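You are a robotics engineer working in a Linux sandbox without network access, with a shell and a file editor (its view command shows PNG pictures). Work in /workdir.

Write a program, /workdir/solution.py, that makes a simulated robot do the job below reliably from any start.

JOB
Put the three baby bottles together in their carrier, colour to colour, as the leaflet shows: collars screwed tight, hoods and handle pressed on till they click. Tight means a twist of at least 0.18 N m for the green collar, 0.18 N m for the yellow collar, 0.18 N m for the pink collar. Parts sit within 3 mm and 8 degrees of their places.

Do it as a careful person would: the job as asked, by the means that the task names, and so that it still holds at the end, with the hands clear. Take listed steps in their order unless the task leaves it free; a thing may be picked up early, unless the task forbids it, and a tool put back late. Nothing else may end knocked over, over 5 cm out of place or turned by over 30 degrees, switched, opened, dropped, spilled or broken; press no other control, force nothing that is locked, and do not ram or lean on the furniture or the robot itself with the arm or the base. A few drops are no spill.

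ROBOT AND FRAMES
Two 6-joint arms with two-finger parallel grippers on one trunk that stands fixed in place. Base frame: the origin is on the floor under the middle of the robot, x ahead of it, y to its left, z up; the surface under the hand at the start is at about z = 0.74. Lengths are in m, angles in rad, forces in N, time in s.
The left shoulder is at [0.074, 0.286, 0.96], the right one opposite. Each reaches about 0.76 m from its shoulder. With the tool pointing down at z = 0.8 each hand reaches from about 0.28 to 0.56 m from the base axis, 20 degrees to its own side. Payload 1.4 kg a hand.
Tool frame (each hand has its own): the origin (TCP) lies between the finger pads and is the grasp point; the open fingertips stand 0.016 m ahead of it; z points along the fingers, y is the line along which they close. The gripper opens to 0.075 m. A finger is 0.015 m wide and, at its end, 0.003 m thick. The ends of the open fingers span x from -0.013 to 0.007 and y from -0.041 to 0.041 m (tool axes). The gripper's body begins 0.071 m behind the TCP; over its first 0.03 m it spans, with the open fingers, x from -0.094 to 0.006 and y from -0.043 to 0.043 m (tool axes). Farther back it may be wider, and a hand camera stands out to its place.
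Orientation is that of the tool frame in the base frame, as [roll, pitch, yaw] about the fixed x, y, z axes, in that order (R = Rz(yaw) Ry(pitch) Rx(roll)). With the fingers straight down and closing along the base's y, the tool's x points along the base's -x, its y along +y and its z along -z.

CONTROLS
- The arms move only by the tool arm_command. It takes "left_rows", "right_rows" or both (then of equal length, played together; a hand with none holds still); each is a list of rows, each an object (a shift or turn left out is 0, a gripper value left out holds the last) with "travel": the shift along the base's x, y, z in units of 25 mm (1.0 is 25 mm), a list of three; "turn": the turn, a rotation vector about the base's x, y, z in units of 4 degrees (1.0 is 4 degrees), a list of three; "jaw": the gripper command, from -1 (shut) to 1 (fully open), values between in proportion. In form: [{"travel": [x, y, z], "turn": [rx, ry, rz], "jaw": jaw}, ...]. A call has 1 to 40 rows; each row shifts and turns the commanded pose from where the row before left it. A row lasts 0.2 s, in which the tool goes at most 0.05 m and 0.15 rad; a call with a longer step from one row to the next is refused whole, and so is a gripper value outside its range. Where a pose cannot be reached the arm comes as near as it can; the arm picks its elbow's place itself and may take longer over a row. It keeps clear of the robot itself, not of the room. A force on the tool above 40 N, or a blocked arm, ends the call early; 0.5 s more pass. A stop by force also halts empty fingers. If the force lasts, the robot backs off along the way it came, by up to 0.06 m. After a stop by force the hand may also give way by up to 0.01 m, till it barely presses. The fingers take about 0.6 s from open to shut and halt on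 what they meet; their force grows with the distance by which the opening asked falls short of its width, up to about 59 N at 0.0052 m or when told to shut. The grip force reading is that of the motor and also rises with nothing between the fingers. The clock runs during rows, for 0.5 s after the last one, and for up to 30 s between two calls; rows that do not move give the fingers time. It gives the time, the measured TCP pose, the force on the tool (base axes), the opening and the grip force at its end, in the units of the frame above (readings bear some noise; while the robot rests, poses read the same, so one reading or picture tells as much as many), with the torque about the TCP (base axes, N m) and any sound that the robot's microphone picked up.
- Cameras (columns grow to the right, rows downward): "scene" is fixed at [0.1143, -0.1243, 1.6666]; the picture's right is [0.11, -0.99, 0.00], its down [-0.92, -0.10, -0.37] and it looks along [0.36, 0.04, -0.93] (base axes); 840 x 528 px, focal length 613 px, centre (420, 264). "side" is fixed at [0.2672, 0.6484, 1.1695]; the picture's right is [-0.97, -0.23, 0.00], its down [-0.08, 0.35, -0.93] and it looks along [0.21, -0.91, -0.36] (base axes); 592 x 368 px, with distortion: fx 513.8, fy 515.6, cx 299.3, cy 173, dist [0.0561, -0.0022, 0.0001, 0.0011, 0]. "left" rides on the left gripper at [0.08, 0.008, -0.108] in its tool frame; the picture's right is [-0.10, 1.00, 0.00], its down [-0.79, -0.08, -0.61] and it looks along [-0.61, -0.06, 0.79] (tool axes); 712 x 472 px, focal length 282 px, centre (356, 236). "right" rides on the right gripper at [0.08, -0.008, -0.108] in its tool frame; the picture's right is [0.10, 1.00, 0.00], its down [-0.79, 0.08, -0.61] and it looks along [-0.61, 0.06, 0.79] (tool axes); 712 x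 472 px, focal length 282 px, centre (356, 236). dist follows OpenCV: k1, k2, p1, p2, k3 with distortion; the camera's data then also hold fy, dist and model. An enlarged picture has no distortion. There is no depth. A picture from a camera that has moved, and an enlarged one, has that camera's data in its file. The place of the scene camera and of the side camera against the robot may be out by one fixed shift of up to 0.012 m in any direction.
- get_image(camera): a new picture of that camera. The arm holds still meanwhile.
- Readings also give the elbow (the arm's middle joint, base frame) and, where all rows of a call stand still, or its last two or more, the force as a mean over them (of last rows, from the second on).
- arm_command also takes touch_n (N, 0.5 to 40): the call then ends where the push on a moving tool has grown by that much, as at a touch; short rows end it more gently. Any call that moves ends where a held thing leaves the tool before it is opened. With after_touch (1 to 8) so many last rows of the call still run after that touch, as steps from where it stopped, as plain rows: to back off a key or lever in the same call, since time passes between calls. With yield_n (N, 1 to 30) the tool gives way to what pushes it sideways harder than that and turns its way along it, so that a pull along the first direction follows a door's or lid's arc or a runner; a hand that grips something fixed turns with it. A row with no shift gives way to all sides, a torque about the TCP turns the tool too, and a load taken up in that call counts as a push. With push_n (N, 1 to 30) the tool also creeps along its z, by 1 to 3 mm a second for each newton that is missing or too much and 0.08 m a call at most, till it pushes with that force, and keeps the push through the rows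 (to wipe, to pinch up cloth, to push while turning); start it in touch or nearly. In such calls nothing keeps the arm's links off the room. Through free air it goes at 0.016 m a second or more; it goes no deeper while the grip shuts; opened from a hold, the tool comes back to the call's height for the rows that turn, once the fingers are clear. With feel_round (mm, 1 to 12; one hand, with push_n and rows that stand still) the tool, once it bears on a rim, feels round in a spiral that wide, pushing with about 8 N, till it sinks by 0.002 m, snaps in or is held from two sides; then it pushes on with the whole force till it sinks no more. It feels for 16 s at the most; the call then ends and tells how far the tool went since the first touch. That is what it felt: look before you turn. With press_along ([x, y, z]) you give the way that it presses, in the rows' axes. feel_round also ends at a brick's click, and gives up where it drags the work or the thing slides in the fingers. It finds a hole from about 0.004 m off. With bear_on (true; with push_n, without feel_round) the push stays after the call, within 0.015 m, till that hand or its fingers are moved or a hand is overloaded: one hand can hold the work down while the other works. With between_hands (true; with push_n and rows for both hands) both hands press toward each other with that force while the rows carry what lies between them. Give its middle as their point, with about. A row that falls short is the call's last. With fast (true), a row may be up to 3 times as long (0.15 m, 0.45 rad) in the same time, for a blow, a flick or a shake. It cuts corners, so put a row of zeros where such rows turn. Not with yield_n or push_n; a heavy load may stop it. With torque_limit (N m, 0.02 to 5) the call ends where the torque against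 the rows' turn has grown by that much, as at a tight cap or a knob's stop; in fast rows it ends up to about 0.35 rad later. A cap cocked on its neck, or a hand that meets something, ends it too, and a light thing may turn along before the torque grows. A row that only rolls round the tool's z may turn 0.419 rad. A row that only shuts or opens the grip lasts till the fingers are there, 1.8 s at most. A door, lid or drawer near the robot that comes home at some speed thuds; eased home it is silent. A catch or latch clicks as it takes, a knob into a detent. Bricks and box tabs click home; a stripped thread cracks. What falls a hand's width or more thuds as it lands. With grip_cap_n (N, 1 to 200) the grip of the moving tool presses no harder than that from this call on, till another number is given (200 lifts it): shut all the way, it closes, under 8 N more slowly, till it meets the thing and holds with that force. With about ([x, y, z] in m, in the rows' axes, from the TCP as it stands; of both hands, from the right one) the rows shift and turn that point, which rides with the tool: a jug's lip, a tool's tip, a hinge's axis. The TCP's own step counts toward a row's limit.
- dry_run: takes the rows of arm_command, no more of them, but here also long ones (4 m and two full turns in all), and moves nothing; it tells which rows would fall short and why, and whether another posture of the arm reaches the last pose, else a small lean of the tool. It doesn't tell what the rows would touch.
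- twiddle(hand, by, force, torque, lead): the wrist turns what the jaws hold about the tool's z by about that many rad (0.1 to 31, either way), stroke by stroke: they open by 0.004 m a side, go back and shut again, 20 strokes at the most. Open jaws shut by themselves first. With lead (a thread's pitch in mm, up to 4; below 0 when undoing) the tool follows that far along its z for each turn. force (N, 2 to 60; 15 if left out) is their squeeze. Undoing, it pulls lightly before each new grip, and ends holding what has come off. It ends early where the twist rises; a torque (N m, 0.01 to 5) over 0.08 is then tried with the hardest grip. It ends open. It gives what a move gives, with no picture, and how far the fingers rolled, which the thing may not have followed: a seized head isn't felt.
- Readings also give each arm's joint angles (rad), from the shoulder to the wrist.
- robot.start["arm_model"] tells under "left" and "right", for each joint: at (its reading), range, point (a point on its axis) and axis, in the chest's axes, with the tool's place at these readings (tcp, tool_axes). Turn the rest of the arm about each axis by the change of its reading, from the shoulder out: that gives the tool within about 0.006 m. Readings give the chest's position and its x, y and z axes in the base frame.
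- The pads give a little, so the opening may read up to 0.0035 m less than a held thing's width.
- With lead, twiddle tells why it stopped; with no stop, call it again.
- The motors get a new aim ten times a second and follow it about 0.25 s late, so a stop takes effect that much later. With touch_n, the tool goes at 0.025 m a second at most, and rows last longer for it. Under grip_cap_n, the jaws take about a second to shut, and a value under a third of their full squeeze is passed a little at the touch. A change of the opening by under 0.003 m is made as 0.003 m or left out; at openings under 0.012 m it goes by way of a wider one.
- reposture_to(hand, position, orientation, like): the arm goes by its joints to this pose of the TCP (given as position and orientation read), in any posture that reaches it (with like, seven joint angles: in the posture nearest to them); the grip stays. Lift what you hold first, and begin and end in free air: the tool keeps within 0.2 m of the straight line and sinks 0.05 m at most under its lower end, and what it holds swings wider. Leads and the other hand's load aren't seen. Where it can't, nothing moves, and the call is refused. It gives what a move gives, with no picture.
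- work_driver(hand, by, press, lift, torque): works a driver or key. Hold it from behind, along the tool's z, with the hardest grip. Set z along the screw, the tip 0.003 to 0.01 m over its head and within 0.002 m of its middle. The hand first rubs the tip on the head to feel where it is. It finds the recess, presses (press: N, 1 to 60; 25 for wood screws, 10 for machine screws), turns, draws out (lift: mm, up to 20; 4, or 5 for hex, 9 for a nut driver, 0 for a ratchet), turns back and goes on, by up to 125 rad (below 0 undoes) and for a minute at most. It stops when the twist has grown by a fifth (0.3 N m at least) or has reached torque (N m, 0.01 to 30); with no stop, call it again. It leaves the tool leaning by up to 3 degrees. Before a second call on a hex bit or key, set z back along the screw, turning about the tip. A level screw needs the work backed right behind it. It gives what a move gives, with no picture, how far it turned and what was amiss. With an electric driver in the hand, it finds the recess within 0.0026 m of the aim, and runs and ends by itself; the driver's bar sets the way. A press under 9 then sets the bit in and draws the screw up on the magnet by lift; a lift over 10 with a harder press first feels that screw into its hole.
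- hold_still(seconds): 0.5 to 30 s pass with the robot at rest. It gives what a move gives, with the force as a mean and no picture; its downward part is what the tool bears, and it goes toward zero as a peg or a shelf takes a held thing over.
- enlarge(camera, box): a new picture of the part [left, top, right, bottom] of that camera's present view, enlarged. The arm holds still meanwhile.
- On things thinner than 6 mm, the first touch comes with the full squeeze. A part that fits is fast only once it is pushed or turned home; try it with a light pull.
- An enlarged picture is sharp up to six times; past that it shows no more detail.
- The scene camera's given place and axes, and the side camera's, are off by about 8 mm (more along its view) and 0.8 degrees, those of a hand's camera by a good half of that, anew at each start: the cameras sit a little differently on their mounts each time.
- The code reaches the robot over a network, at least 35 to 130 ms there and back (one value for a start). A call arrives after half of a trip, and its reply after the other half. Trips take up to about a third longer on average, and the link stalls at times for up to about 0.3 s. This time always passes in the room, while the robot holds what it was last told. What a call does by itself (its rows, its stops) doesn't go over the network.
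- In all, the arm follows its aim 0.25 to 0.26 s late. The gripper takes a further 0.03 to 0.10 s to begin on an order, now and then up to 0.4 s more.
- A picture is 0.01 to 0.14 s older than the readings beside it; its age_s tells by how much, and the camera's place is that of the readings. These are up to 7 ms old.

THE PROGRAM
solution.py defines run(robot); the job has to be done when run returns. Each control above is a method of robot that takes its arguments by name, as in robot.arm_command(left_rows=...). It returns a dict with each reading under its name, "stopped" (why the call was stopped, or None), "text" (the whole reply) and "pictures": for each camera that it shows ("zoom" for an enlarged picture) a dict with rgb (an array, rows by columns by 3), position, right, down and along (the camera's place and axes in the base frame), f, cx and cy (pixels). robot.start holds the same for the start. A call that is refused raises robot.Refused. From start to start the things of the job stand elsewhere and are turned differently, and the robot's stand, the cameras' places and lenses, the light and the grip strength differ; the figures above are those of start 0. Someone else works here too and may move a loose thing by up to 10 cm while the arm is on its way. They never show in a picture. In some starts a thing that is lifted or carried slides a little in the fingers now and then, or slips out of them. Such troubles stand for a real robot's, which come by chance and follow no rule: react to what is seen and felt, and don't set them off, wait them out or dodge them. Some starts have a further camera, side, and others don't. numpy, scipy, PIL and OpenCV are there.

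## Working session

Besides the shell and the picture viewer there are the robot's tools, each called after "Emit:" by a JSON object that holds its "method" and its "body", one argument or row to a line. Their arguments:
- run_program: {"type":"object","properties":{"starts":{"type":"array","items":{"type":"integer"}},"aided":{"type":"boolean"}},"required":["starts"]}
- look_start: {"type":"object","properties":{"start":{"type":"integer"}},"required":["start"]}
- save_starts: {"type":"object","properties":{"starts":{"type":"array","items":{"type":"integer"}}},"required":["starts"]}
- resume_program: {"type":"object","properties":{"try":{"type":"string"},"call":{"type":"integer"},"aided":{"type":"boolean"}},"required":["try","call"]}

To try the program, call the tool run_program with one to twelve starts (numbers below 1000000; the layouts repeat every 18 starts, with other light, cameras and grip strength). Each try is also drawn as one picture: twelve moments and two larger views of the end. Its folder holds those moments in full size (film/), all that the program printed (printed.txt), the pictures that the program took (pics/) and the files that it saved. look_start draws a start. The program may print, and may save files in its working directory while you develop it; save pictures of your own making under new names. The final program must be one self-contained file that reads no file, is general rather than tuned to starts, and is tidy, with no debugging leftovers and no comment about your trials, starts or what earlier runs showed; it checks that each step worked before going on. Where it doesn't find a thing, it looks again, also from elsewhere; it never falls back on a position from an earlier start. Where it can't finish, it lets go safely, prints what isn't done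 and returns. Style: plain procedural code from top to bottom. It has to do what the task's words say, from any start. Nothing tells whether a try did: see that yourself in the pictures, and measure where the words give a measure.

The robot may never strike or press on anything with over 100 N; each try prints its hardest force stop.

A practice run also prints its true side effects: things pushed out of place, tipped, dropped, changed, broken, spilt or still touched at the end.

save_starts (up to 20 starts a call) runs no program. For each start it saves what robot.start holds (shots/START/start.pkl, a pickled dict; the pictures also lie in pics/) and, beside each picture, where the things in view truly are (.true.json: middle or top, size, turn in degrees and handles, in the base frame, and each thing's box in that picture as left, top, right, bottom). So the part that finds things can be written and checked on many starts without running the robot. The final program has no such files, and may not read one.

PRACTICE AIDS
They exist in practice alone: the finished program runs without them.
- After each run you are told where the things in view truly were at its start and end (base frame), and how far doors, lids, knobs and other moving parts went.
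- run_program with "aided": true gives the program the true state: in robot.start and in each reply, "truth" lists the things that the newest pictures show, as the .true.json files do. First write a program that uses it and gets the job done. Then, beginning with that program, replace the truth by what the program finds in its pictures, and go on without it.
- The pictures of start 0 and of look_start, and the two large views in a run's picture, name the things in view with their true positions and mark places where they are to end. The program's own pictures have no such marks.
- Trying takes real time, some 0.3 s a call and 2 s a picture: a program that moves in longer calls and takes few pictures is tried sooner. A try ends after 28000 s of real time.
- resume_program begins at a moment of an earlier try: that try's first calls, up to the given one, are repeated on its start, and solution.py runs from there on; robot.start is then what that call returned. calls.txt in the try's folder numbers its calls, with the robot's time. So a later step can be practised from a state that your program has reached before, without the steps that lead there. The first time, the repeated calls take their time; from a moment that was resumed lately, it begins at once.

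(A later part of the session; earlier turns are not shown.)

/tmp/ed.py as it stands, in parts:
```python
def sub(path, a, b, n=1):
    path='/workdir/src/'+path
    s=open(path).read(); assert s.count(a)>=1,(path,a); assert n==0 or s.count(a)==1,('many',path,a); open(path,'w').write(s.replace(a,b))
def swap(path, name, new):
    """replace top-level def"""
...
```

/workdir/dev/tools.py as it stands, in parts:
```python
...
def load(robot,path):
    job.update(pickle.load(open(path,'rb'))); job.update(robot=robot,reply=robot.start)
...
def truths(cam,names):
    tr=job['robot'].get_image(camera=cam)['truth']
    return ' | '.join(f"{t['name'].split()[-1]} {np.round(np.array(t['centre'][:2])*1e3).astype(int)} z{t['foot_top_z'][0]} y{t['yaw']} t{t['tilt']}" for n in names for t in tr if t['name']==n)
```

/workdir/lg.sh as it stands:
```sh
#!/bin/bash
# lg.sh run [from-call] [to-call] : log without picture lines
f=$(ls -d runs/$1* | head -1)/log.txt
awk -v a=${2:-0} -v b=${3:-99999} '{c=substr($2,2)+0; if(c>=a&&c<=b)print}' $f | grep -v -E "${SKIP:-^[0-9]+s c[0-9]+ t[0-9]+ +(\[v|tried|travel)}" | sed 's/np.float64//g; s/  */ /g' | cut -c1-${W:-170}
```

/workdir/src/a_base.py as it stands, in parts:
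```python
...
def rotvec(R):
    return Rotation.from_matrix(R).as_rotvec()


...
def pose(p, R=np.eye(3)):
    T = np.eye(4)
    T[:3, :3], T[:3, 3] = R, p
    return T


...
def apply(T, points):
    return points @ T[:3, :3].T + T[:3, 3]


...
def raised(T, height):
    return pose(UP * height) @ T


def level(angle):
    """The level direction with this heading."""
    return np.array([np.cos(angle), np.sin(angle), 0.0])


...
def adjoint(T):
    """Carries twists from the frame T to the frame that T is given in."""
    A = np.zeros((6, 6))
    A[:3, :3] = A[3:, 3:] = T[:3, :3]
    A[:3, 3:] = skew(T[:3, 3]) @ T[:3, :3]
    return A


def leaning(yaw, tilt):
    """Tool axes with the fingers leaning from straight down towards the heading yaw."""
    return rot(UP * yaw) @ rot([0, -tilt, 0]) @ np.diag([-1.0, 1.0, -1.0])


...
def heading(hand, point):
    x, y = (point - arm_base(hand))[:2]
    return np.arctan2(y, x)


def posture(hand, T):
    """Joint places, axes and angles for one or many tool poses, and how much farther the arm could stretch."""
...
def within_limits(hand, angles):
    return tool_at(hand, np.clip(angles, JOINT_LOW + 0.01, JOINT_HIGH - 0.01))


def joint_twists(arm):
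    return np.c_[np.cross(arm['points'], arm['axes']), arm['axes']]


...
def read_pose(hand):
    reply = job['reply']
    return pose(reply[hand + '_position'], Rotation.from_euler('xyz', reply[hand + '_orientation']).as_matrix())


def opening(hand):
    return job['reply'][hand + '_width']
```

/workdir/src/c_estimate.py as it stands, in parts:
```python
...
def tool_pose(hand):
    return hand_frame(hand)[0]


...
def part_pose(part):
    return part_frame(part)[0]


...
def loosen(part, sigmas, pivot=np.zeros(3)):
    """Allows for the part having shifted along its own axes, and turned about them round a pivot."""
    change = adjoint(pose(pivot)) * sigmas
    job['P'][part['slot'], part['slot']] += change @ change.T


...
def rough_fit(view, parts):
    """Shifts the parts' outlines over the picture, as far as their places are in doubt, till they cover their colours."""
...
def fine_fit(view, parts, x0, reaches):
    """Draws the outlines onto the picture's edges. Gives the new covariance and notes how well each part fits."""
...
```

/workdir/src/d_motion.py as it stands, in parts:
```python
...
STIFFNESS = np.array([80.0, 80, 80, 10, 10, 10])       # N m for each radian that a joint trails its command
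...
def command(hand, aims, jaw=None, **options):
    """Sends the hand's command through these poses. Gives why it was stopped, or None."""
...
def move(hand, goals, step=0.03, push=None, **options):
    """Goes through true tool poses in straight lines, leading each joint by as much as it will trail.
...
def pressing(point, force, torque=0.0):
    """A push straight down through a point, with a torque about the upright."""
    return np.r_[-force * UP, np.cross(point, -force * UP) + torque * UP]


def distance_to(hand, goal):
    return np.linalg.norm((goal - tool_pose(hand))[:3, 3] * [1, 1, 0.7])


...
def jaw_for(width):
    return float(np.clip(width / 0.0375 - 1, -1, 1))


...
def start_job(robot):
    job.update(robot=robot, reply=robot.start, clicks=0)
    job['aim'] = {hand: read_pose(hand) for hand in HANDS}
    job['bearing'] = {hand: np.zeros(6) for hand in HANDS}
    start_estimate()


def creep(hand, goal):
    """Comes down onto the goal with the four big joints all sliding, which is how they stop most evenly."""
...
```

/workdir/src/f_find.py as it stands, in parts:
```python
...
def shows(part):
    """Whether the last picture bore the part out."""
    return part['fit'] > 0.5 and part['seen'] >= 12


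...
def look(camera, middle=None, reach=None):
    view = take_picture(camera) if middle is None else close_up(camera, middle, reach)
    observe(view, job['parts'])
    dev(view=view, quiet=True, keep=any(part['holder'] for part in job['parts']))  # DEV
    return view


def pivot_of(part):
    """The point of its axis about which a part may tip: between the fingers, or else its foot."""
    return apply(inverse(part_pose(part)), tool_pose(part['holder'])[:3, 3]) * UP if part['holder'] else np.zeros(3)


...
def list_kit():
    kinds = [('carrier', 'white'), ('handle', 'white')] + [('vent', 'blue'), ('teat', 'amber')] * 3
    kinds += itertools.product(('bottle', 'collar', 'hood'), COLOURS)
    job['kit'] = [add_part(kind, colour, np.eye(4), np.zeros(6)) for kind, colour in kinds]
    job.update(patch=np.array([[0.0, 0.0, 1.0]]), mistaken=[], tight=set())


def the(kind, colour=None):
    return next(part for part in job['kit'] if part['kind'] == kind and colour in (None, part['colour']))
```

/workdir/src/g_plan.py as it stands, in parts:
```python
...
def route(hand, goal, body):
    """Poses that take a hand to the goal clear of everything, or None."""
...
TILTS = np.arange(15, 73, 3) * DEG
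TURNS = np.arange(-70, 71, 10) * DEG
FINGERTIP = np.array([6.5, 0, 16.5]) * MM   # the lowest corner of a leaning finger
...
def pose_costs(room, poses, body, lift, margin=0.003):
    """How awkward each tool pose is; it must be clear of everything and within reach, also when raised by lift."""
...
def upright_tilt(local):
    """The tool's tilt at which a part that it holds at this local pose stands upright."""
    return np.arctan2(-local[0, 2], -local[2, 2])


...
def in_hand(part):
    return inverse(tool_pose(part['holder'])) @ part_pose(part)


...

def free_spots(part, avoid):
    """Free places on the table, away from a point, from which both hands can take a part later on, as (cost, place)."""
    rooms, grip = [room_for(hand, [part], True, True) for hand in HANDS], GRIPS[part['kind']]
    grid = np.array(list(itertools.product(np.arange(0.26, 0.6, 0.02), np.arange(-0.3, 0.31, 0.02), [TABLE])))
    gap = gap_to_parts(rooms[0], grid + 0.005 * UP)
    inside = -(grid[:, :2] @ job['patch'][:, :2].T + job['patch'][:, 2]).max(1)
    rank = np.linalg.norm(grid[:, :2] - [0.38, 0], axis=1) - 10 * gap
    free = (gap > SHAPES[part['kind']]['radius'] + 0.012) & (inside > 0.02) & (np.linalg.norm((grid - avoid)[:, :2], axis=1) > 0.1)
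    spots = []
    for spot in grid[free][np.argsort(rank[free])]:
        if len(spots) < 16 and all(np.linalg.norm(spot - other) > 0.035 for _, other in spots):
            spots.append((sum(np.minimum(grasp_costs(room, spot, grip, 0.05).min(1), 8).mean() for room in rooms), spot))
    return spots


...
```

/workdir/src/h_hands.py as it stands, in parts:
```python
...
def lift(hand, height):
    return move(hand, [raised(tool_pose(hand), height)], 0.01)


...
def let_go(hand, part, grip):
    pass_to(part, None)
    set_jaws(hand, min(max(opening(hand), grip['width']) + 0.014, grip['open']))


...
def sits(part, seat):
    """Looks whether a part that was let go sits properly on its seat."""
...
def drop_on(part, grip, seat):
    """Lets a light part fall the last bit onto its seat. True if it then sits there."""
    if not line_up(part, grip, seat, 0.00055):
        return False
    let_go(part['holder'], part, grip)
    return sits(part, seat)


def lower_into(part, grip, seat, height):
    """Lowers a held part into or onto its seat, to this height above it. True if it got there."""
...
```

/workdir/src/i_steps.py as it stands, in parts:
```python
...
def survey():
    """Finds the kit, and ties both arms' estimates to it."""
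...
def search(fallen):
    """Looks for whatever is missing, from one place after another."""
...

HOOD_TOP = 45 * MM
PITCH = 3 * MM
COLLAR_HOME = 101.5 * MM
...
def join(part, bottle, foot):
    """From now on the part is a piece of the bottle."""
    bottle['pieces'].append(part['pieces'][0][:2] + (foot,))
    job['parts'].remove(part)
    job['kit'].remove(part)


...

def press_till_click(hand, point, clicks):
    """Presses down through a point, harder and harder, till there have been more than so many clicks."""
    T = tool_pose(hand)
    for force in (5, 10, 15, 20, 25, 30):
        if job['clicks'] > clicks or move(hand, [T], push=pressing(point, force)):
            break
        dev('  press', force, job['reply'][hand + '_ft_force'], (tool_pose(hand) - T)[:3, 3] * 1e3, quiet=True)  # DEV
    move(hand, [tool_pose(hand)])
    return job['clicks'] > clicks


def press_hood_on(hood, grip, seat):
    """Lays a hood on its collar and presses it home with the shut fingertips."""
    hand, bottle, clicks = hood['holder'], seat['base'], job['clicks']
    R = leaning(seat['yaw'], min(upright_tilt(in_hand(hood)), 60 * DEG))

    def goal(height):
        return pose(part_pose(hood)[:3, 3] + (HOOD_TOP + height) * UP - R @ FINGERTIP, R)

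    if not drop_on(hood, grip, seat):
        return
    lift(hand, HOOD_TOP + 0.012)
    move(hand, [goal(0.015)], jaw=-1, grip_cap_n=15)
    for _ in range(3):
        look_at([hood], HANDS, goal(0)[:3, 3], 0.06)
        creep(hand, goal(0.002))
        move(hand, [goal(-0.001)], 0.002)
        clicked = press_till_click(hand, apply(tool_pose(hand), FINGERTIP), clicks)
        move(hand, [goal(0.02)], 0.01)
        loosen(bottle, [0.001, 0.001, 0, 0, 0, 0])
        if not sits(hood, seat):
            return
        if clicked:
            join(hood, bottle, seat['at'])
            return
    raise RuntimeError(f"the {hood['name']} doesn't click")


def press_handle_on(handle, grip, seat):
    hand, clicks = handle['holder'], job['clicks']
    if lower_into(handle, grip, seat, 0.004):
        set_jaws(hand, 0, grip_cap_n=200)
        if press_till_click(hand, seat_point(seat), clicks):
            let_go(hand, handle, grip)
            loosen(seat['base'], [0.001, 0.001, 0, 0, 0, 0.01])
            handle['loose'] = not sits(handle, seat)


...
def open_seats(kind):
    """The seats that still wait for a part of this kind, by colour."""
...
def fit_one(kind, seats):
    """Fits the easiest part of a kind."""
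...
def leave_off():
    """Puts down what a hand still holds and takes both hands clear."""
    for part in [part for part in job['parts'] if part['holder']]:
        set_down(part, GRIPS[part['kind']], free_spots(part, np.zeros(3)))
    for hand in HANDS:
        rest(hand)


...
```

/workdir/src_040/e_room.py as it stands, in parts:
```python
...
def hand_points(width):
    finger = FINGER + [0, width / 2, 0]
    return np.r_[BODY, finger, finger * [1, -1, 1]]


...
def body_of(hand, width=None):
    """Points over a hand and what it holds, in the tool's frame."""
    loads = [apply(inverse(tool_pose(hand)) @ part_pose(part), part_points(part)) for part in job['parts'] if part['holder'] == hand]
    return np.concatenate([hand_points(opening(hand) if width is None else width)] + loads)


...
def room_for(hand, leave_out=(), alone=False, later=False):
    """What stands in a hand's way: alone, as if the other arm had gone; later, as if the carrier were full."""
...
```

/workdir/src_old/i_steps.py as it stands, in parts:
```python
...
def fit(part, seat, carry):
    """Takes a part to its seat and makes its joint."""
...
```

```bash
cd /workdir; SKIP='tried|home|creep|pre |^[0-9]+s c[0-9]+ t[0-9]+ +\[v' W=200 ./lg.sh 043_start40 20 200; SKIP='tried|home|creep|pre |^[0-9]+s c[0-9]+ t[0-9]+ +\[v' W=200 ./lg.sh 043_start45 20 76
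```

```text
24s c22 t22 travel right [ 0.246 -0.467 1.02 ] (1, (0.5044722128396228)) 13
26s c23 t26 == next white handle [ 0.388 -0.155] left 0.9 <handle c23>
26s c23 t26 travel left [ 0.383 -0.147 0.956] (5, (0.7794548944966764)) 19
30s c28 t34 at white handle left tilt 45 turn 0 miss [-0. -0.5 1.5] 0.88
33s c31 t37 held [114.4 0.8 128.9] [ 0.052 -0.64 ] 0.0287 0.87
33s c31 t37 travel left [ 0.513 -0.001 0.955] (19, (0.3459044663964458)) 9
36s c32 t41 travel right [ 0.375 -0.111 0.828] (3, (0.5405181436608458)) 12
40s c35 t44 <over c35>
48s c41 t54 off [1.1 0.8 1.8] 0.2 True 0.85 0.88
54s c48 t62 refit white carrier 0.65 [v13 left co1.00/137 ha0.76/340 ho0.93/113 ca0.65/107]
55s c49 t62 off [0.7 1. 2.9] 0.1 True 0.88 0.86
59s c54 t65 off [0.3 0.8 2.6] 0.1 True 0.86 0.86
63s c57 t67 lowered 3.6 [1.3, -0.7, 2.2]
65s c59 t70 press 5 [-1.5, 1.9, 4.7] [-1.2 -0. -4.2]
66s c60 t71 press 10 [2.1, -0.3, 6.9] [-2.9 -0.6 -5.5]
67s c61 t72 REPLY stopped in row 1 (left hand): the arm was blocked; the commanded pose is now the measured one None []
69s c63 t75 travel right [ 0.246 -0.467 1.02 ] (5, (0.5428564361149211)) 13
72s c64 t78 set down 1.70 [0.38 0.02 0.74]
73s c64 t78 travel left [0.372 0.027 0.942] (15, (0.5043997384501647)) 8
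82s c69 t88 FORGET white handle [0.381 0.023 0.74 ]
82s c69 t88 travel left [0.246 0.467 1.02 ] (1, (0.5586212388619156)) 13
89s c74 t91 MOVED white carrier [ 0.485 -0.005 0.74 ] [ 0.475 -0. 0.74 ] [v20 scene ]
89s c74 t91 searched scene [] [v21 scene ]
89s c74 t91 travel left [0.297 0.023 0.927] (3, (0.5203311331471976)) 13
93s c77 t97 closely white handle True [0.381 0.021 0.741] [-0.019 -0.001 1. ] [v23 left co0.86/21 bo0.75/8 ho0.94/48 te0.95/56 te0.98/58 te1.00/52 ve0.87/52 bo0.95/93 co0.97/69 ho1.00/54 ve0.87/52 ho1
94s c77 t97 == next white handle [0.381 0.02 ] left 0.9 <handle c77>
94s c77 t97 travel left [0.375 0.026 0.957] (14, (0.24666587259958808)) 13
99s c82 t105 at white handle left tilt 42 turn 0 miss [-1.005 0.008 0.066] 0.75
102s c85 t108 held [111.3 1.2 135.6] [-0.436 0.079] 0.0286 0.79
102s c85 t108 travel left [0.505 0.004 0.958] (7, (0.34161722175235876)) 7
104s c86 t111 travel right [ 0.368 -0.108 0.828] (3, (0.5394330482883617)) 12
108s c88 t114 refit white carrier 0.63 [v28 left co1.00/122 ho0.98/98 ca0.63/57 ha0.80/319]
109s c89 t114 <over c89>
122s c96 t128 off [-0. 1.6 0.7] 0.1 True 0.89 0.87
129s c102 t134 off [0.8 0.8 2.9] 0.2 True 0.88 0.87
141s c113 t147 off [0.6 1. 4.2] 0.2 True 0.85 0.88
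147s c123 t154 off [-0.1 1. 1.4] 0.3 True 0.90 0.88
151s c126 t157 lowered 3.7 [3.8, -3.3, 2.7]
153s c128 t160 press 5 [3.4, -0.2, 7.4] [-2.2 0.3 -3.6]
154s c129 t161 press 10 [0.2, -0.8, 9.9] [-2.7 1.1 -5.8]
154s c130 t162 press 15 [3.8, -3.9, 12.7] [-4.1 2.2 -7.6]
155s c131 t163 REPLY stopped in row 1 (left hand): the arm was blocked; the commanded pose is now the measured one None []
157s c133 t165 travel right [ 0.246 -0.467 1.02 ] (5, (0.5522667051113225)) 13
161s c134 t168 set down 1.83 [0.34 0. 0.74]
162s c134 t168 travel left [0.335 0.005 0.945] (15, (0.7610868895281874)) 10
170s c139 t179 FORGET white handle [ 0.336 -0.001 0.74 ]
170s c139 t179 travel left [0.246 0.467 1.02 ] (1, (0.5775330730552131)) 14
175s c144 t182 MOVED white carrier [ 0.476 -0. 0.74 ] [0.463 0.005 0.74 ] [v41 scene ]
175s c144 t182 searched scene [] [v42 scene ]
176s c144 t182 travel right [ 0.27 -0.053 0.926] (2, (0.49408063728109775)) 12
181s c147 t188 closely white handle True [ 0.337 -0.002 0.741] [-0.01 -0.006 1. ] [v44 right bo1.00/10 ho1.00/58 te0.96/46 te1.00/34 te0.83/12 bo0.95/22 co0.93/54 ho0.99/72 ve0.88/59 ho1.00/88 bo1.00/
181s c147 t188 == next white handle [ 0.337 -0.002] left 0.8 <handle c147>
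181s c147 t188 travel right [ 0.246 -0.467 1.02 ] (1, (0.5336517606357302)) 12
183s c148 t192 travel left [0.333 0.005 0.957] (2, (0.5694753851887552)) 16
191s c153 t199 at white handle left tilt 39 turn -10 miss [ 0.021 0.491 -0.088] 0.88
194s c156 t202 held [106.6 1.3 139.1] [ 0.083 -0.718] 0.0287 0.90
195s c156 t202 travel left [0.494 0.011 0.958] (15, (0.5318958933114097)) 10
198s c157 t206 travel right [ 0.358 -0.104 0.828] (2, (0.5401755783592183)) 13
203s c160 t209 <over c160>
212s c168 t219 off [0.6 1.8 2.6] 0.3 True 0.88 0.88
224s c179 t234 off [ 0.249 -0.079 1.17 ] 0.2 True 0.91 0.87
228s c182 t236 lowered 4.4 [2.6, -1.5, 2.5]
230s c184 t239 press 5 [5.0, -3.9, 8.1] [-0.9 1. -3.8]
230s c185 t240 press 10 [0.5, -0.6, 7.4] [-2.2 1.1 -5.3]
231s c186 t241 press 15 [2.6, -1.5, 11.1] [-3.8 1.7 -7.3]
231s c187 t242 press 20 [3.5, -3.0, 15.5] [ -5.5 2.6 -10.3]
233s c188 t243 REPLY stopped in row 1 (left hand): the arm was blocked; the commanded pose is now the measured one snap []
236s c192 t245 sits white handle 0.2 -0.0 0.3 0.94
236s c193 t247 travel left [0.246 0.467 1.02 ] (3, (0.6875675440210659)) 16
238s c194 t251 travel right [ 0.246 -0.467 1.02 ] (4, (0.5591411629728802)) 14
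22s c21 t19 travel right [ 0.246 -0.467 1.02 ] (1, (0.5017039746465668)) 13
23s c22 t23 == next white handle [ 0.508 -0.299] right 2.1 <handle c22>
24s c22 t23 travel right [ 0.498 -0.295 0.953] (2, (0.4201097446022211)) 11
28s c29 t31 at white handle right tilt 63 turn -20 miss [ 0.59 -0.078 0.373] 0.82
30s c32 t34 held [149.3 0.3 89.4] [ 0.648 -0.066] 0.0284 0.77
31s c32 t34 travel right [ 0.601 -0.045 0.956] (9, (0.43612956178591455)) 11
33s c33 t37 travel left [0.472 0.133 0.917] (1, (0.5117134971132223)) 13
38s c36 t40 <over c36>
47s c47 t53 off [-1. 0.7 1.5] 0.2 True 0.76 0.00
59s c58 t66 off [-0.7 1.1 2.9] 0.1 True 0.78 0.00
62s c62 t68 off [-0.5 0.2 2.5] 0.2 True 0.77 0.00
66s c65 t71 lowered 3.8 [1.0, 0.4, 1.6]
67s c67 t73 press 5 [1.3, 1.6, 7.6] [-0.5 -1.5 -2.5]
68s c68 t74 REPLY stopped in row 1 (right hand): the arm was blocked; the commanded pose is now the measured one None []
72s c70 t77 travel left [0.246 0.467 1.02 ] (3, (0.5045069261086939)) 14
77s c71 t80 set down 2.07 [ 0.38 -0.06 0.74]
77s c71 t80 travel right [ 0.373 -0.072 0.943] (12, (0.5510890795108081)) 9
84s c76 t90 FORGET white handle [ 0.38 -0.059 0.74 ]
85s c76 t90 travel right [ 0.246 -0.467 1.02 ] (3, (0.5394114192860406)) 17
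```

View /workdir/runs/043_start40/film.png

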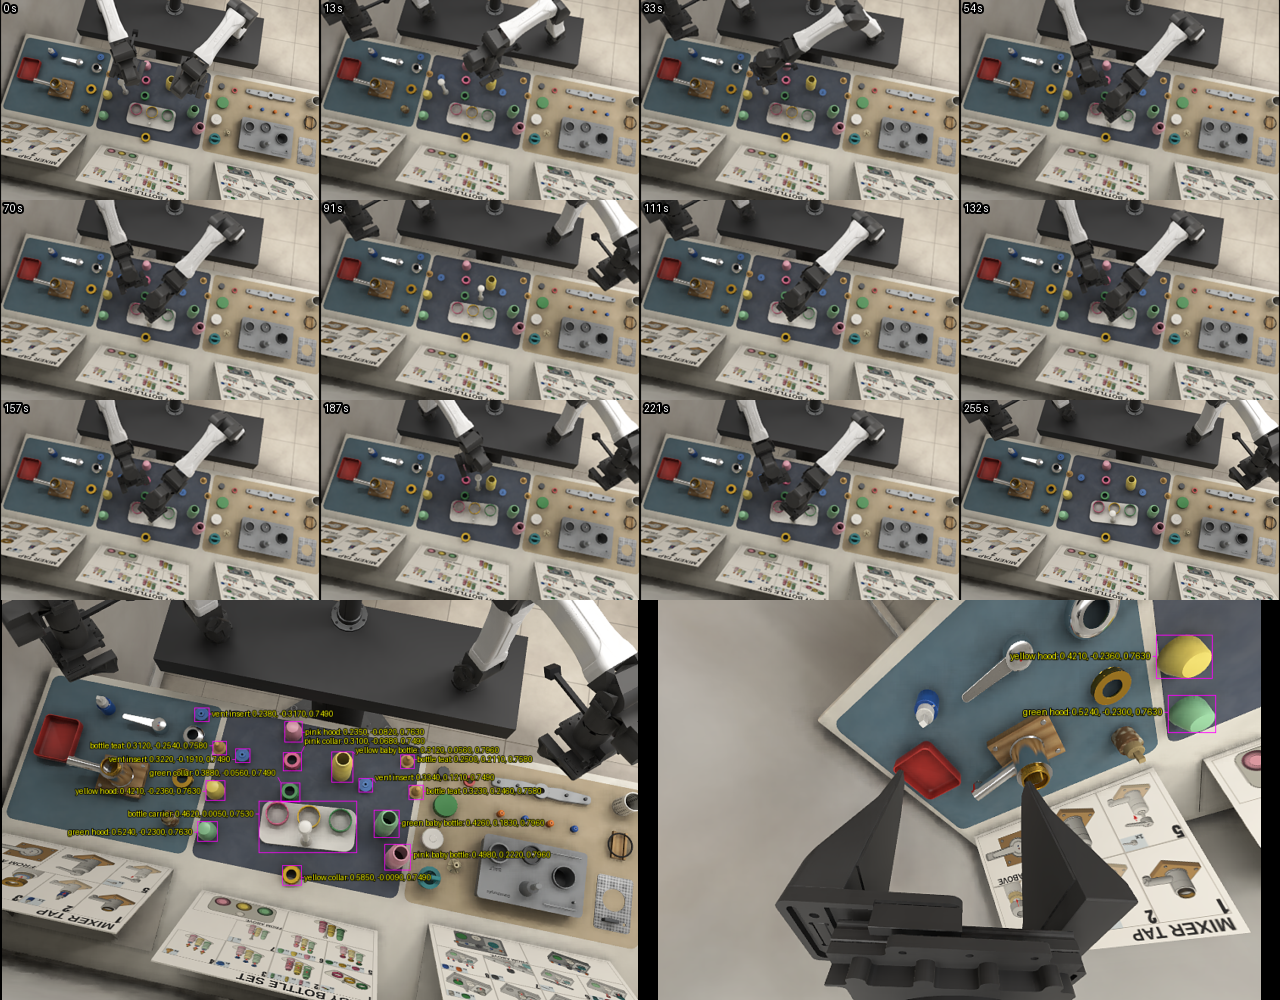

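```bash
cd /workdir; for s in 36 39 40 45; do echo == $s; grep -E " at white|press |REPLY|lowered" runs/043_start$s/log.txt | cut -c1-120; done; sed -n 55,66p runs/043_start40/calls.txt | cut -c1-400
```

```text
== 36
29s c28 t32 at white handle right tilt 48 turn 0 miss [ 0.507 -0.051  0.517] 0.75
86s c82 t91 lowered 5.1 [0.4, 0.4, 1.0]
88s c84 t94   press 5 [-0.5, -0.7, 5.4] [-1.1 -1.8 -4.7]
88s c85 t95   press 10 [-0.3, -0.6, 7.9] [-1.1 -2.4 -5.8]
89s c86 t96 REPLY stopped in row 1 (right hand): the arm was blocked; the commanded pose is now the measured one None []
121s c107 t129 at white handle right tilt 48 turn 30 miss [ 0.2 -0.2  1.7] 0.86
146s c127 t152 lowered 4.0 [-1.8, -0.6, 1.3]
148s c129 t155   press 5 [1.2, 0.9, 6.5] [-1.1 -0.7 -3.6]
149s c130 t156   press 10 [-1.3, -0.3, 8.2] [-1.9 -1.1 -4.5]
149s c131 t157   press 15 [4.8, 0.9, 12.3] [-4.1 -1.1 -6.1]
150s c132 t158 REPLY stopped in row 1 (right hand): the arm was blocked; the commanded pose is now the measured one None
177s c153 t190 at white handle right tilt 45 turn 30 miss [-1.065 -0.694  0.614] 0.85
207s c173 t212 lowered 3.7 [-0.7, -1.2, 1.6]
208s c175 t215   press 5 [1.9, 0.4, 8.8] [-1.4  0.8 -3.5]
209s c176 t216   press 10 [4.1, 1.2, 10.5] [-1.7 -0.1 -4.1]
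209s c177 t216   press 15 [-1.0, -0.2, 12.0] [-3.3 -1.2 -5.6]
210s c178 t218 REPLY stopped in row 1 (right hand): the arm was blocked; the commanded pose is now the measured one None
239s c201 t251 at white handle right tilt 42 turn 30 miss [0.5 0.6 1.8] 0.89
264s c221 t275 lowered 3.6 [-1.1, 1.0, 1.8]
265s c223 t278   press 5 [-1.4, 0.0, 5.9] [-0.9 -0.4 -2. ]
266s c224 t279   press 10 [2.2, 1.2, 8.6] [-1.5 -0.5 -2.8]
267s c225 t280   press 15 [2.2, 1.2, 13.7] [-3.2 -1.7 -4.1]
268s c226 t281 REPLY stopped in row 1 (right hand): the arm was blocked; the commanded pose is now the measured one None
== 39
35s c34 t37 at white handle right tilt 72 turn -10 miss [-0.4  1.2  1.7] 0.88
78s c68 t81 lowered 15.6 [-1.0, -0.5, 4.0]
121s c106 t132 lowered 4.6 [-1.2, -0.5, 1.4]
123s c108 t135   press 5 [0.9, 1.2, 7.0] [-1.6 -0.9 -6.2]
124s c109 t136 REPLY stopped in row 2 (right hand): the arm was blocked; the commanded pose is now the measured one None
157s c131 t174 at white handle left tilt 63 turn -10 miss [ 0.239  0.024 -0.377] 0.87
223s c178 t235 at white handle left tilt 63 turn 0 miss [ 0.8 -0.6  2.6] 0.89
284s c225 t295 at white handle left tilt 60 turn 0 miss [ 0.7 -0.5  2.7] 0.90
316s c252 t330 lowered 7.8 [1.0, -0.2, 1.6]
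318s c254 t334   press 5 [1.6, -0.3, 6.5] [-3.1  1.3 -8.6]
318s c255 t334   press 10 [6.1, -2.5, 8.1] [-4.   2.5 -9.9]
319s c256 t336 REPLY stopped in row 2 (left hand): the arm was blocked; the commanded pose is now the measured one None 
== 40
30s c28 t34 at white handle left tilt 45 turn 0 miss [-0.  -0.5  1.5] 0.88
63s c57 t67 lowered 3.6 [1.3, -0.7, 2.2]
65s c59 t70   press 5 [-1.5, 1.9, 4.7] [-1.2 -0.  -4.2]
66s c60 t71   press 10 [2.1, -0.3, 6.9] [-2.9 -0.6 -5.5]
67s c61 t72 REPLY stopped in row 1 (left hand): the arm was blocked; the commanded pose is now the measured one None []
99s c82 t105 at white handle left tilt 42 turn 0 miss [-1.005  0.008  0.066] 0.75
151s c126 t157 lowered 3.7 [3.8, -3.3, 2.7]
153s c128 t160   press 5 [3.4, -0.2, 7.4] [-2.2  0.3 -3.6]
154s c129 t161   press 10 [0.2, -0.8, 9.9] [-2.7  1.1 -5.8]
154s c130 t162   press 15 [3.8, -3.9, 12.7] [-4.1  2.2 -7.6]
155s c131 t163 REPLY stopped in row 1 (left hand): the arm was blocked; the commanded pose is now the measured one None 
191s c153 t199 at white handle left tilt 39 turn -10 miss [ 0.021  0.491 -0.088] 0.88
228s c182 t236 lowered 4.4 [2.6, -1.5, 2.5]
230s c184 t239   press 5 [5.0, -3.9, 8.1] [-0.9  1.  -3.8]
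230s c185 t240   press 10 [0.5, -0.6, 7.4] [-2.2  1.1 -5.3]
231s c186 t241   press 15 [2.6, -1.5, 11.1] [-3.8  1.7 -7.3]
231s c187 t242   press 20 [3.5, -3.0, 15.5] [ -5.5   2.6 -10.3]
233s c188 t243 REPLY stopped in row 1 (left hand): the arm was blocked; the commanded pose is now the measured one snap 
== 45
28s c29 t31 at white handle right tilt 63 turn -20 miss [ 0.59  -0.078  0.373] 0.82
66s c65 t71 lowered 3.8 [1.0, 0.4, 1.6]
67s c67 t73   press 5 [1.3, 1.6, 7.6] [-0.5 -1.5 -2.5]
68s c68 t74 REPLY stopped in row 1 (right hand): the arm was blocked; the commanded pose is now the measured one None []
100s c91 t109 at white handle right tilt 60 turn 30 miss [0.093 1.259 0.799] 0.79
138s c119 t147 lowered 4.9 [1.3, 0.8, 2.5]
140s c121 t150   press 5 [1.7, 0.4, 7.6] [-1.3 -1.5 -3.6]
141s c122 t152 REPLY stopped in row 1 (right hand): the arm was blocked; the commanded pose is now the measured one None
171s c145 t189 at white handle left tilt 60 turn -30 miss [0.1 0.3 1.4] 0.90
218s c182 t234 lowered 6.2 [-0.3, 0.2, 2.4]
220s c184 t237   press 5 [-0.1, -0.3, 5.6] [-2.2 -0.4 -6.3]
221s c185 t238   press 10 [2.4, -2.2, 8.9] [-2.7  0.3 -8.4]
221s c186 t239 REPLY stopped in row 2 (left hand): the arm was blocked; the commanded pose is now the measured one None 
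250s c209 t275 at white handle right tilt 57 turn 30 miss [ 1.1 -0.5  1.9] 0.83
290s c242 t314 lowered 4.0 [-0.6, -0.2, 2.3]
292s c244 t317   press 5 [-3.6, -0.3, 6.9] [-0.4 -1.2 -3.7]
293s c245 t319 REPLY stopped in row 1 (right hand): the arm was blocked; the commanded pose is now the measured one None
55 67.3 s arm_command
56 67.5 s enlarge
57 67.9 s enlarge
58 69.6 s arm_command
59 70.3 s arm_command
60 71.1 s arm_command
61 72.4 s arm_command
62 73.2 s arm_command
63 74.7 s arm_command
64 78.1 s arm_command
65 81.5 s arm_command
66 81.6 s enlarge
```

```bash
cd /workdir/dev; cat > /tmp/blk.py <<'EOF'
import sys; sys.path.insert(0,'/workdir/dev')
from tools import *
import glob,re
for s in (36,39,40,45):
    L=open(f'/workdir/runs/043_start{s}/log.txt').read().splitlines(); cp=None; last=0
    for l in L:
        m=re.search(r'<over (c\d+)>',l)
        if m: cp=m.group(1); last=0
        m=re.search(r'press (\d+)',l)
        if m: last=int(m.group(1))
        if 'blocked' in l:
            d=pickle.load(open(f'/workdir/runs/043_start{s}/{cp}.pkl','rb')); job.clear(); job.update(d); job['reply']=d['last']
            p=the('handle'); h=p['holder']; T=raised(read_pose(h),-0.036); arm=posture(h,T); pt=apply(part_pose(the('carrier')),PEG_AT)
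            o=f'{s} {h} tilt {upright_tilt(in_hand(p))/DEG:.0f} ang {arm["angles"].round(2)}'
            for F in (last,last+5):
                b=joint_twists(arm)@pressing(pt,F)/STIFFNESS; A=within_limits(h,arm['angles']+b)
                o+=f' | {F}N {np.linalg.norm((A-T)[:3,3])*1e3:.0f}mm {np.linalg.norm(rotvec(A[:3,:3]@T[:3,:3].T)):.2f}rad {b[1:5].round(2)}'
            print(o)
EOF
python3 /tmp/blk.py; grep -h "press \|REPLY" ../runs/040_start37/log.txt | cut -c1-150
```

```text
36 right tilt 48 ang [ 0.37  0.56  1.52  0.25 -0.01 -0.09] | 10N 85mm 0.26rad [0.07 0.05 0.15 0.  ] | 15N 125mm 0.39rad [0.1  0.07 0.22 0.  ]
36 right tilt 48 ang [ 0.37  0.55  1.55  0.25  0.   -0.08] | 15N 121mm 0.38rad [0.1  0.07 0.21 0.  ] | 20N 158mm 0.51rad [0.13 0.1  0.28 0.  ]
36 right tilt 45 ang [ 0.37  0.53  1.54  0.32 -0.02 -0.08] | 15N 113mm 0.36rad [0.09 0.07 0.19 0.  ] | 20N 148mm 0.48rad [0.13 0.09 0.26 0.01]
36 right tilt 42 ang [ 0.36  0.51  1.55  0.39  0.   -0.08] | 15N 107mm 0.34rad [ 0.09  0.07  0.18 -0.  ] | 20N 140mm 0.46rad [ 0.12  0.09  0.24 -0.  ]
39 right tilt 72 ang [ 0.54  0.88  1.31 -0.36 -0.04 -0.05] | 5N 69mm 0.19rad [0.04 0.03 0.12 0.  ] | 10N 136mm 0.38rad [0.08 0.06 0.24 0.  ]
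39 left tilt 60 ang [-0.42  0.74  1.37 -0.05  0.   -0.03] | 10N 118mm 0.34rad [0.08 0.06 0.21 0.  ] | 15N 174mm 0.51rad [0.12 0.08 0.31 0.  ]
40 left tilt 45 ang [-0.61  0.5   1.57  0.2   0.04 -0.16] | 10N 89mm 0.28rad [ 0.07  0.05  0.16 -0.01] | 15N 131mm 0.42rad [ 0.1   0.08  0.24 -0.01]
40 left tilt 42 ang [-0.61  0.51  1.52  0.32  0.03 -0.16] | 15N 122mm 0.39rad [ 0.1   0.07  0.22 -0.01] | 20N 159mm 0.52rad [ 0.13  0.1   0.29 -0.02]
40 left tilt 39 ang [-0.63  0.47  1.57  0.33  0.04 -0.18] | 20N 153mm 0.51rad [ 0.13  0.1   0.28 -0.03] | 25N 187mm 0.63rad [ 0.16  0.12  0.35 -0.04]
45 right tilt 63 ang [ 0.4   0.72  1.48 -0.06  0.07  0.05] | 5N 54mm 0.15rad [ 0.04  0.03  0.09 -0.01] | 10N 106mm 0.31rad [ 0.07  0.05  0.18 -0.01]
45 right tilt 60 ang [0.4  0.72 1.42 0.08 0.06 0.04] | 5N 50mm 0.15rad [ 0.04  0.03  0.08 -0.01] | 10N 99mm 0.29rad [ 0.07  0.05  0.17 -0.02]
45 left tilt 60 ang [-0.61  0.71  1.4  -0.1   0.02  0.01] | 10N 116mm 0.33rad [ 0.08  0.06  0.2  -0.01] | 15N 171mm 0.50rad [ 0.12  0.08  0.3  -0.01]
45 right tilt 57 ang [0.42 0.69 1.44 0.15 0.07 0.03] | 5N 47mm 0.14rad [ 0.04  0.02  0.08 -0.01] | 10N 93mm 0.28rad [ 0.07  0.05  0.16 -0.02]
794s c497 t725 REPLY stopped in row 25 (left hand): the torque grew by the amount asked; the commanded pose is now the measured one None []
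1180s c671 t985 REPLY stopped in row 22 (left hand): the torque grew by the amount asked; the commanded pose is now the measured one None []
1570s c828 t1246 REPLY stopped in row 27 (right hand): the torque grew by the amount asked; the commanded pose is now the measured one None []
1696s c900 t1352   press 5 [-4.1, -1.4, 5.0] [-0.7 -0.6 -1.8]
1698s c901 t1353   press 10 [4.0, 2.6, 10.8] [-0.8 -0.1 -3.1]
1699s c902 t1354 REPLY None snap []
1699s c902 t1354   press 15 [-4.1, -1.1, 10.3] [-3.9 -1.2 -6. ]
1701s c903 t1354   press 20 [-2.9, -1.0, 15.4] [-4.4 -1.4 -7.7]
1703s c904 t1356 REPLY stopped in row 1 (right hand): the arm was blocked (hand on something outside); the commanded pose is now the measured one None
1719s c913 t1365   press 5 [3.6, 3.6, 6.7] [-1.1 -0.8 -2.3]
1721s c914 t1366   press 10 [-6.6, -1.3, 7.6] [-5.3 -1.7 -4.9]
1722s c915 t1366   press 15 [2.0, 2.2, 16.6] [-6.7 -2.1 -7.1]
1724s c916 t1367   press 20 [-1.0, 1.5, 20.3] [ -8.8  -2.1 -10.8]
1727s c917 t1369 REPLY stopped in row 1 (right hand): the arm was blocked (hand on something outside); the commanded pose is now the measured one None
1740s c926 t1378   press 5 [-2.0, -0.3, 5.0] [-0.5 -0.1 -2.1]
1742s c927 t1379   press 10 [-0.9, 0.6, 9.6] [-1.4 -0.7 -3.6]
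1744s c928 t1380   press 15 [-1.9, -1.0, 13.5] [-3.   0.1 -6.4]
1745s c929 t1380   press 20 [-0.2, 0.8, 20.3] [ -4.7  -1.6 -10. ]
1748s c930 t1382 REPLY stopped in row 1 (right hand): the arm was blocked (hand on something outside); the commanded pose is now the measured one None
```

```bash
cd /workdir; cat > /tmp/e3.py <<'EOF'
import sys; sys.path.insert(0,'/tmp')
from ed import *
sub('d_motion.py','''def distance_to(''','''def press(hand, point, force):
    """Bears straight down through a point that the hand touches, for a moment, and lets up again."""
    aim, give = job['aim'][hand], 1 / STIFFNESS + job['x'][job['arm slot'][hand]][6:12]
    bearing = give * (joint_twists(posture(hand, read_pose(hand))) @ pressing(point, force))
    if command(hand, within_limits(hand, posture(hand, aim)['angles'] + np.outer([0.25, 0.5, 0.75, 1, 1, 0.75, 0.5, 0.25, 0], bearing))):
        command(hand, [aim])


def distance_to(''')
F='i_steps.py'
sub(F,"HOOD_TOP = 45 * MM\n","TOPS = {'hood': 45 * MM, 'handle': 175 * MM}\n")
swap(F,'press_till_click','')
swap(F,'press_handle_on','''
def press_handle_on(handle, grip, seat):
    hand = handle['holder']
    if lower_into(handle, grip, seat, 0.004):
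        let_go(hand, handle, grip)
        loosen(seat['base'], [0.001, 0.001, 0, 0, 0, 0.01])
        handle['loose'] = not (sits(handle, seat) and press_home(hand, handle, seat))
''')
swap(F,'press_hood_on','''
def press_home(hand, part, seat):
    """Presses on the top of a part with the shut fingertips, harder each time, till it clicks. True if it then sits well."""
    clicks = job['clicks']

    def top(height):
        return apply(part_pose(part), TOPS[part['kind']] * UP) + height * UP

    def goal(height):
        return pose(top(height) - R @ FINGERTIP, R)

    lift(hand, top(0.012)[2] - apply(tool_pose(hand), FINGERTIP)[2])
    R = best_press(hand, top(0), [part, seat['base']], seat['yaw'])
    if not travel(hand, goal(0.018), 0, grip_cap_n=15):
        return False
    for forces in ((14, 18), (22, 25), (28, 31)):
        look_at([part], HANDS, top(-0.02), 0.07)
        creep(hand, goal(0.002))
        move(hand, [goal(-0.001)], 0.002)
        for force in forces:
            if job['clicks'] == clicks:
                press(hand, apply(tool_pose(hand), FINGERTIP), force)
                dev('  press', force, (apply(tool_pose(hand), FINGERTIP) - top(0)) * 1e3, job['clicks'] - clicks, 'tilt', np.arccos(-R[2, 2]) / DEG)  # DEV
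        move(hand, [goal(0.02)], 0.01)
        loosen(seat['base'], [0.001, 0.001, 0, 0, 0, 0])
        if not sits(part, seat):
            return False
        if job['clicks'] > clicks:
            return True
    raise RuntimeError(f"the {part['name']} doesn't click")


def press_hood_on(hood, grip, seat):
    hand = hood['holder']
    if drop_on(hood, grip, seat) and press_home(hand, hood, seat):
        join(hood, seat['base'], seat['at'])
''')
sub('g_plan.py','''def free_spots(''','''def best_press(hand, point, leave_out, yaw):
    """Tool axes for pressing on a point with the fingertips: as steep as may be, since the wrist is soft, and near this heading."""
    options = list(itertools.product(TILTS, TURNS))
    poses = np.array([pose(point, leaning(heading(hand, point) + turn, tilt)) @ pose(-FINGERTIP) for tilt, turn in options])
    costs = pose_costs(room_for(hand, leave_out), poses, hand_points(0), 0.02)
    costs += [3 * tilt ** 2 + turn ** 2 + 0.5 * (heading(hand, point) + turn - yaw) ** 2 for tilt, turn in options]
    return poses[costs.argmin(), :3, :3]


def free_spots(''')
swap('h_hands.py','travel','''
def travel(hand, goal, width=None, **options):
    """Takes a hand to the goal by a clear route, and on the way its jaws to a width. True if it got there."""
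    way = route(hand, goal, body_of(hand, max(width or 0, opening(hand))))
    dev('travel' if way is not None else 'NO ROUTE', hand, goal[:3, 3], job.get('route'), None if way is None else len(way))  # DEV
    if way is None or move(hand, way, 0.045, jaw=None if width is None else jaw_for(width), **options):
        return False
    return distance_to(hand, goal) < 0.015
''')
swap('c_estimate.py','refit','''
def refit(view, part, sigmas, pivot):
    """Seeks a part that may have shifted, and tipped about a pivot, starting from many leans. Keeps a clearly better fit."""
    best = (part['fit'], part['seen'], job['x'], job['P'].copy())
    least = max(part['fit'] + 0.1, 0.6)
    loosen(part, sigmas, pivot)
    x0, P0 = job['x'], job['P']
    leans = [(1, angle) for angle in range(0, 360, 90)] + [(2, angle) for angle in range(0, 360, 45)] if sigmas[3] > 0.05 else []
    for size, angle in [(0, 0)] + leans:
        job['x'] = x0.copy()
        job['x'][part['slot']] += adjoint(pose(pivot))[:, 3:] @ (size * sigmas[3] * level(angle * DEG))
        rough_fit(view, [part])
        job['P'] = P0
        P = fine_fit(view, [part], x0, (24, 16, 10, 6, 4, 3))
        if part['fit'] > max(best[0], least) and part['seen'] >= 30:
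            best = (part['fit'], part['seen'], job['x'], P)
        if best[0] > 0.85:
            break
    part['fit'], part['seen'], job['x'], job['P'] = best
''')
swap('f_find.py','look_at','''
def ways_off(part):
    """How far a part that doesn't fit a picture may have shifted and turned, from little to much."""
    if part['kind'] == 'carrier':
        return [[0.001, 0.001, 0, 0, 0, 0.01], [0.008, 0.008, 0, 0, 0, 0.06]]
    if part['holder'] or part['loose']:
        return [[0.004, 0.004, 0.004, 0.18, 0.18, 0]]
    return [[0.001, 0.001, 0, 0.01, 0.01, 0], [0.008, 0.008, 0, 0.01, 0.01, 0]]


def look_at(parts, cameras, middle, reach):
    """Looks with each camera in turn. True if each of the parts was made out."""
    shown = []
    for camera in cameras:
        view = look(camera, middle, reach)
        for part in parts:
            for sigmas in ways_off(part):
                if part['seen'] >= 30 and part['fit'] < 0.68:
                    refit(view, part, sigmas, pivot_of(part))
                    dev('  refit', part['name'], part['fit'], view=view, quiet=True)  # DEV
        shown += [part for part in parts if shows(part)]
    return all(part in shown for part in parts)
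''')
EOF
python3 /tmp/e3.py
cat > dev/x_handle.py <<'EOF'
from tools import *
import resource
def run(robot):
    start_job(robot); list_kit(); survey()
    for _ in range(2):
        search(True)
        if open_seats('handle'): fit_one('handle',open_seats('handle'))
    h=max(HANDS,key=lambda h:-opening(h)); part=the('handle')
    if not part['loose']:
        print(truths('scene',['bottle carrier']))
        T=tool_pose(h); top=apply(part_pose(part),TOPS['handle']*UP); R=T[:3,:3]
        creep(h,pose(top+.002*UP-R@FINGERTIP,R)); move(h,[pose(top-.001*UP-R@FINGERTIP,R)],.002)
        for F in (22,26,31):
            press(h,apply(tool_pose(h),FINGERTIP),F); dev('press',F,(apply(tool_pose(h),FINGERTIP)-top)*1e3)
        lift(h,.02)
    leave_off()
    print('handle loose',the('handle')['loose'],'clicks',job['clicks'],'rss',resource.getrusage(0).ru_maxrss//1000)
EOF
```

```text
(no output)
```

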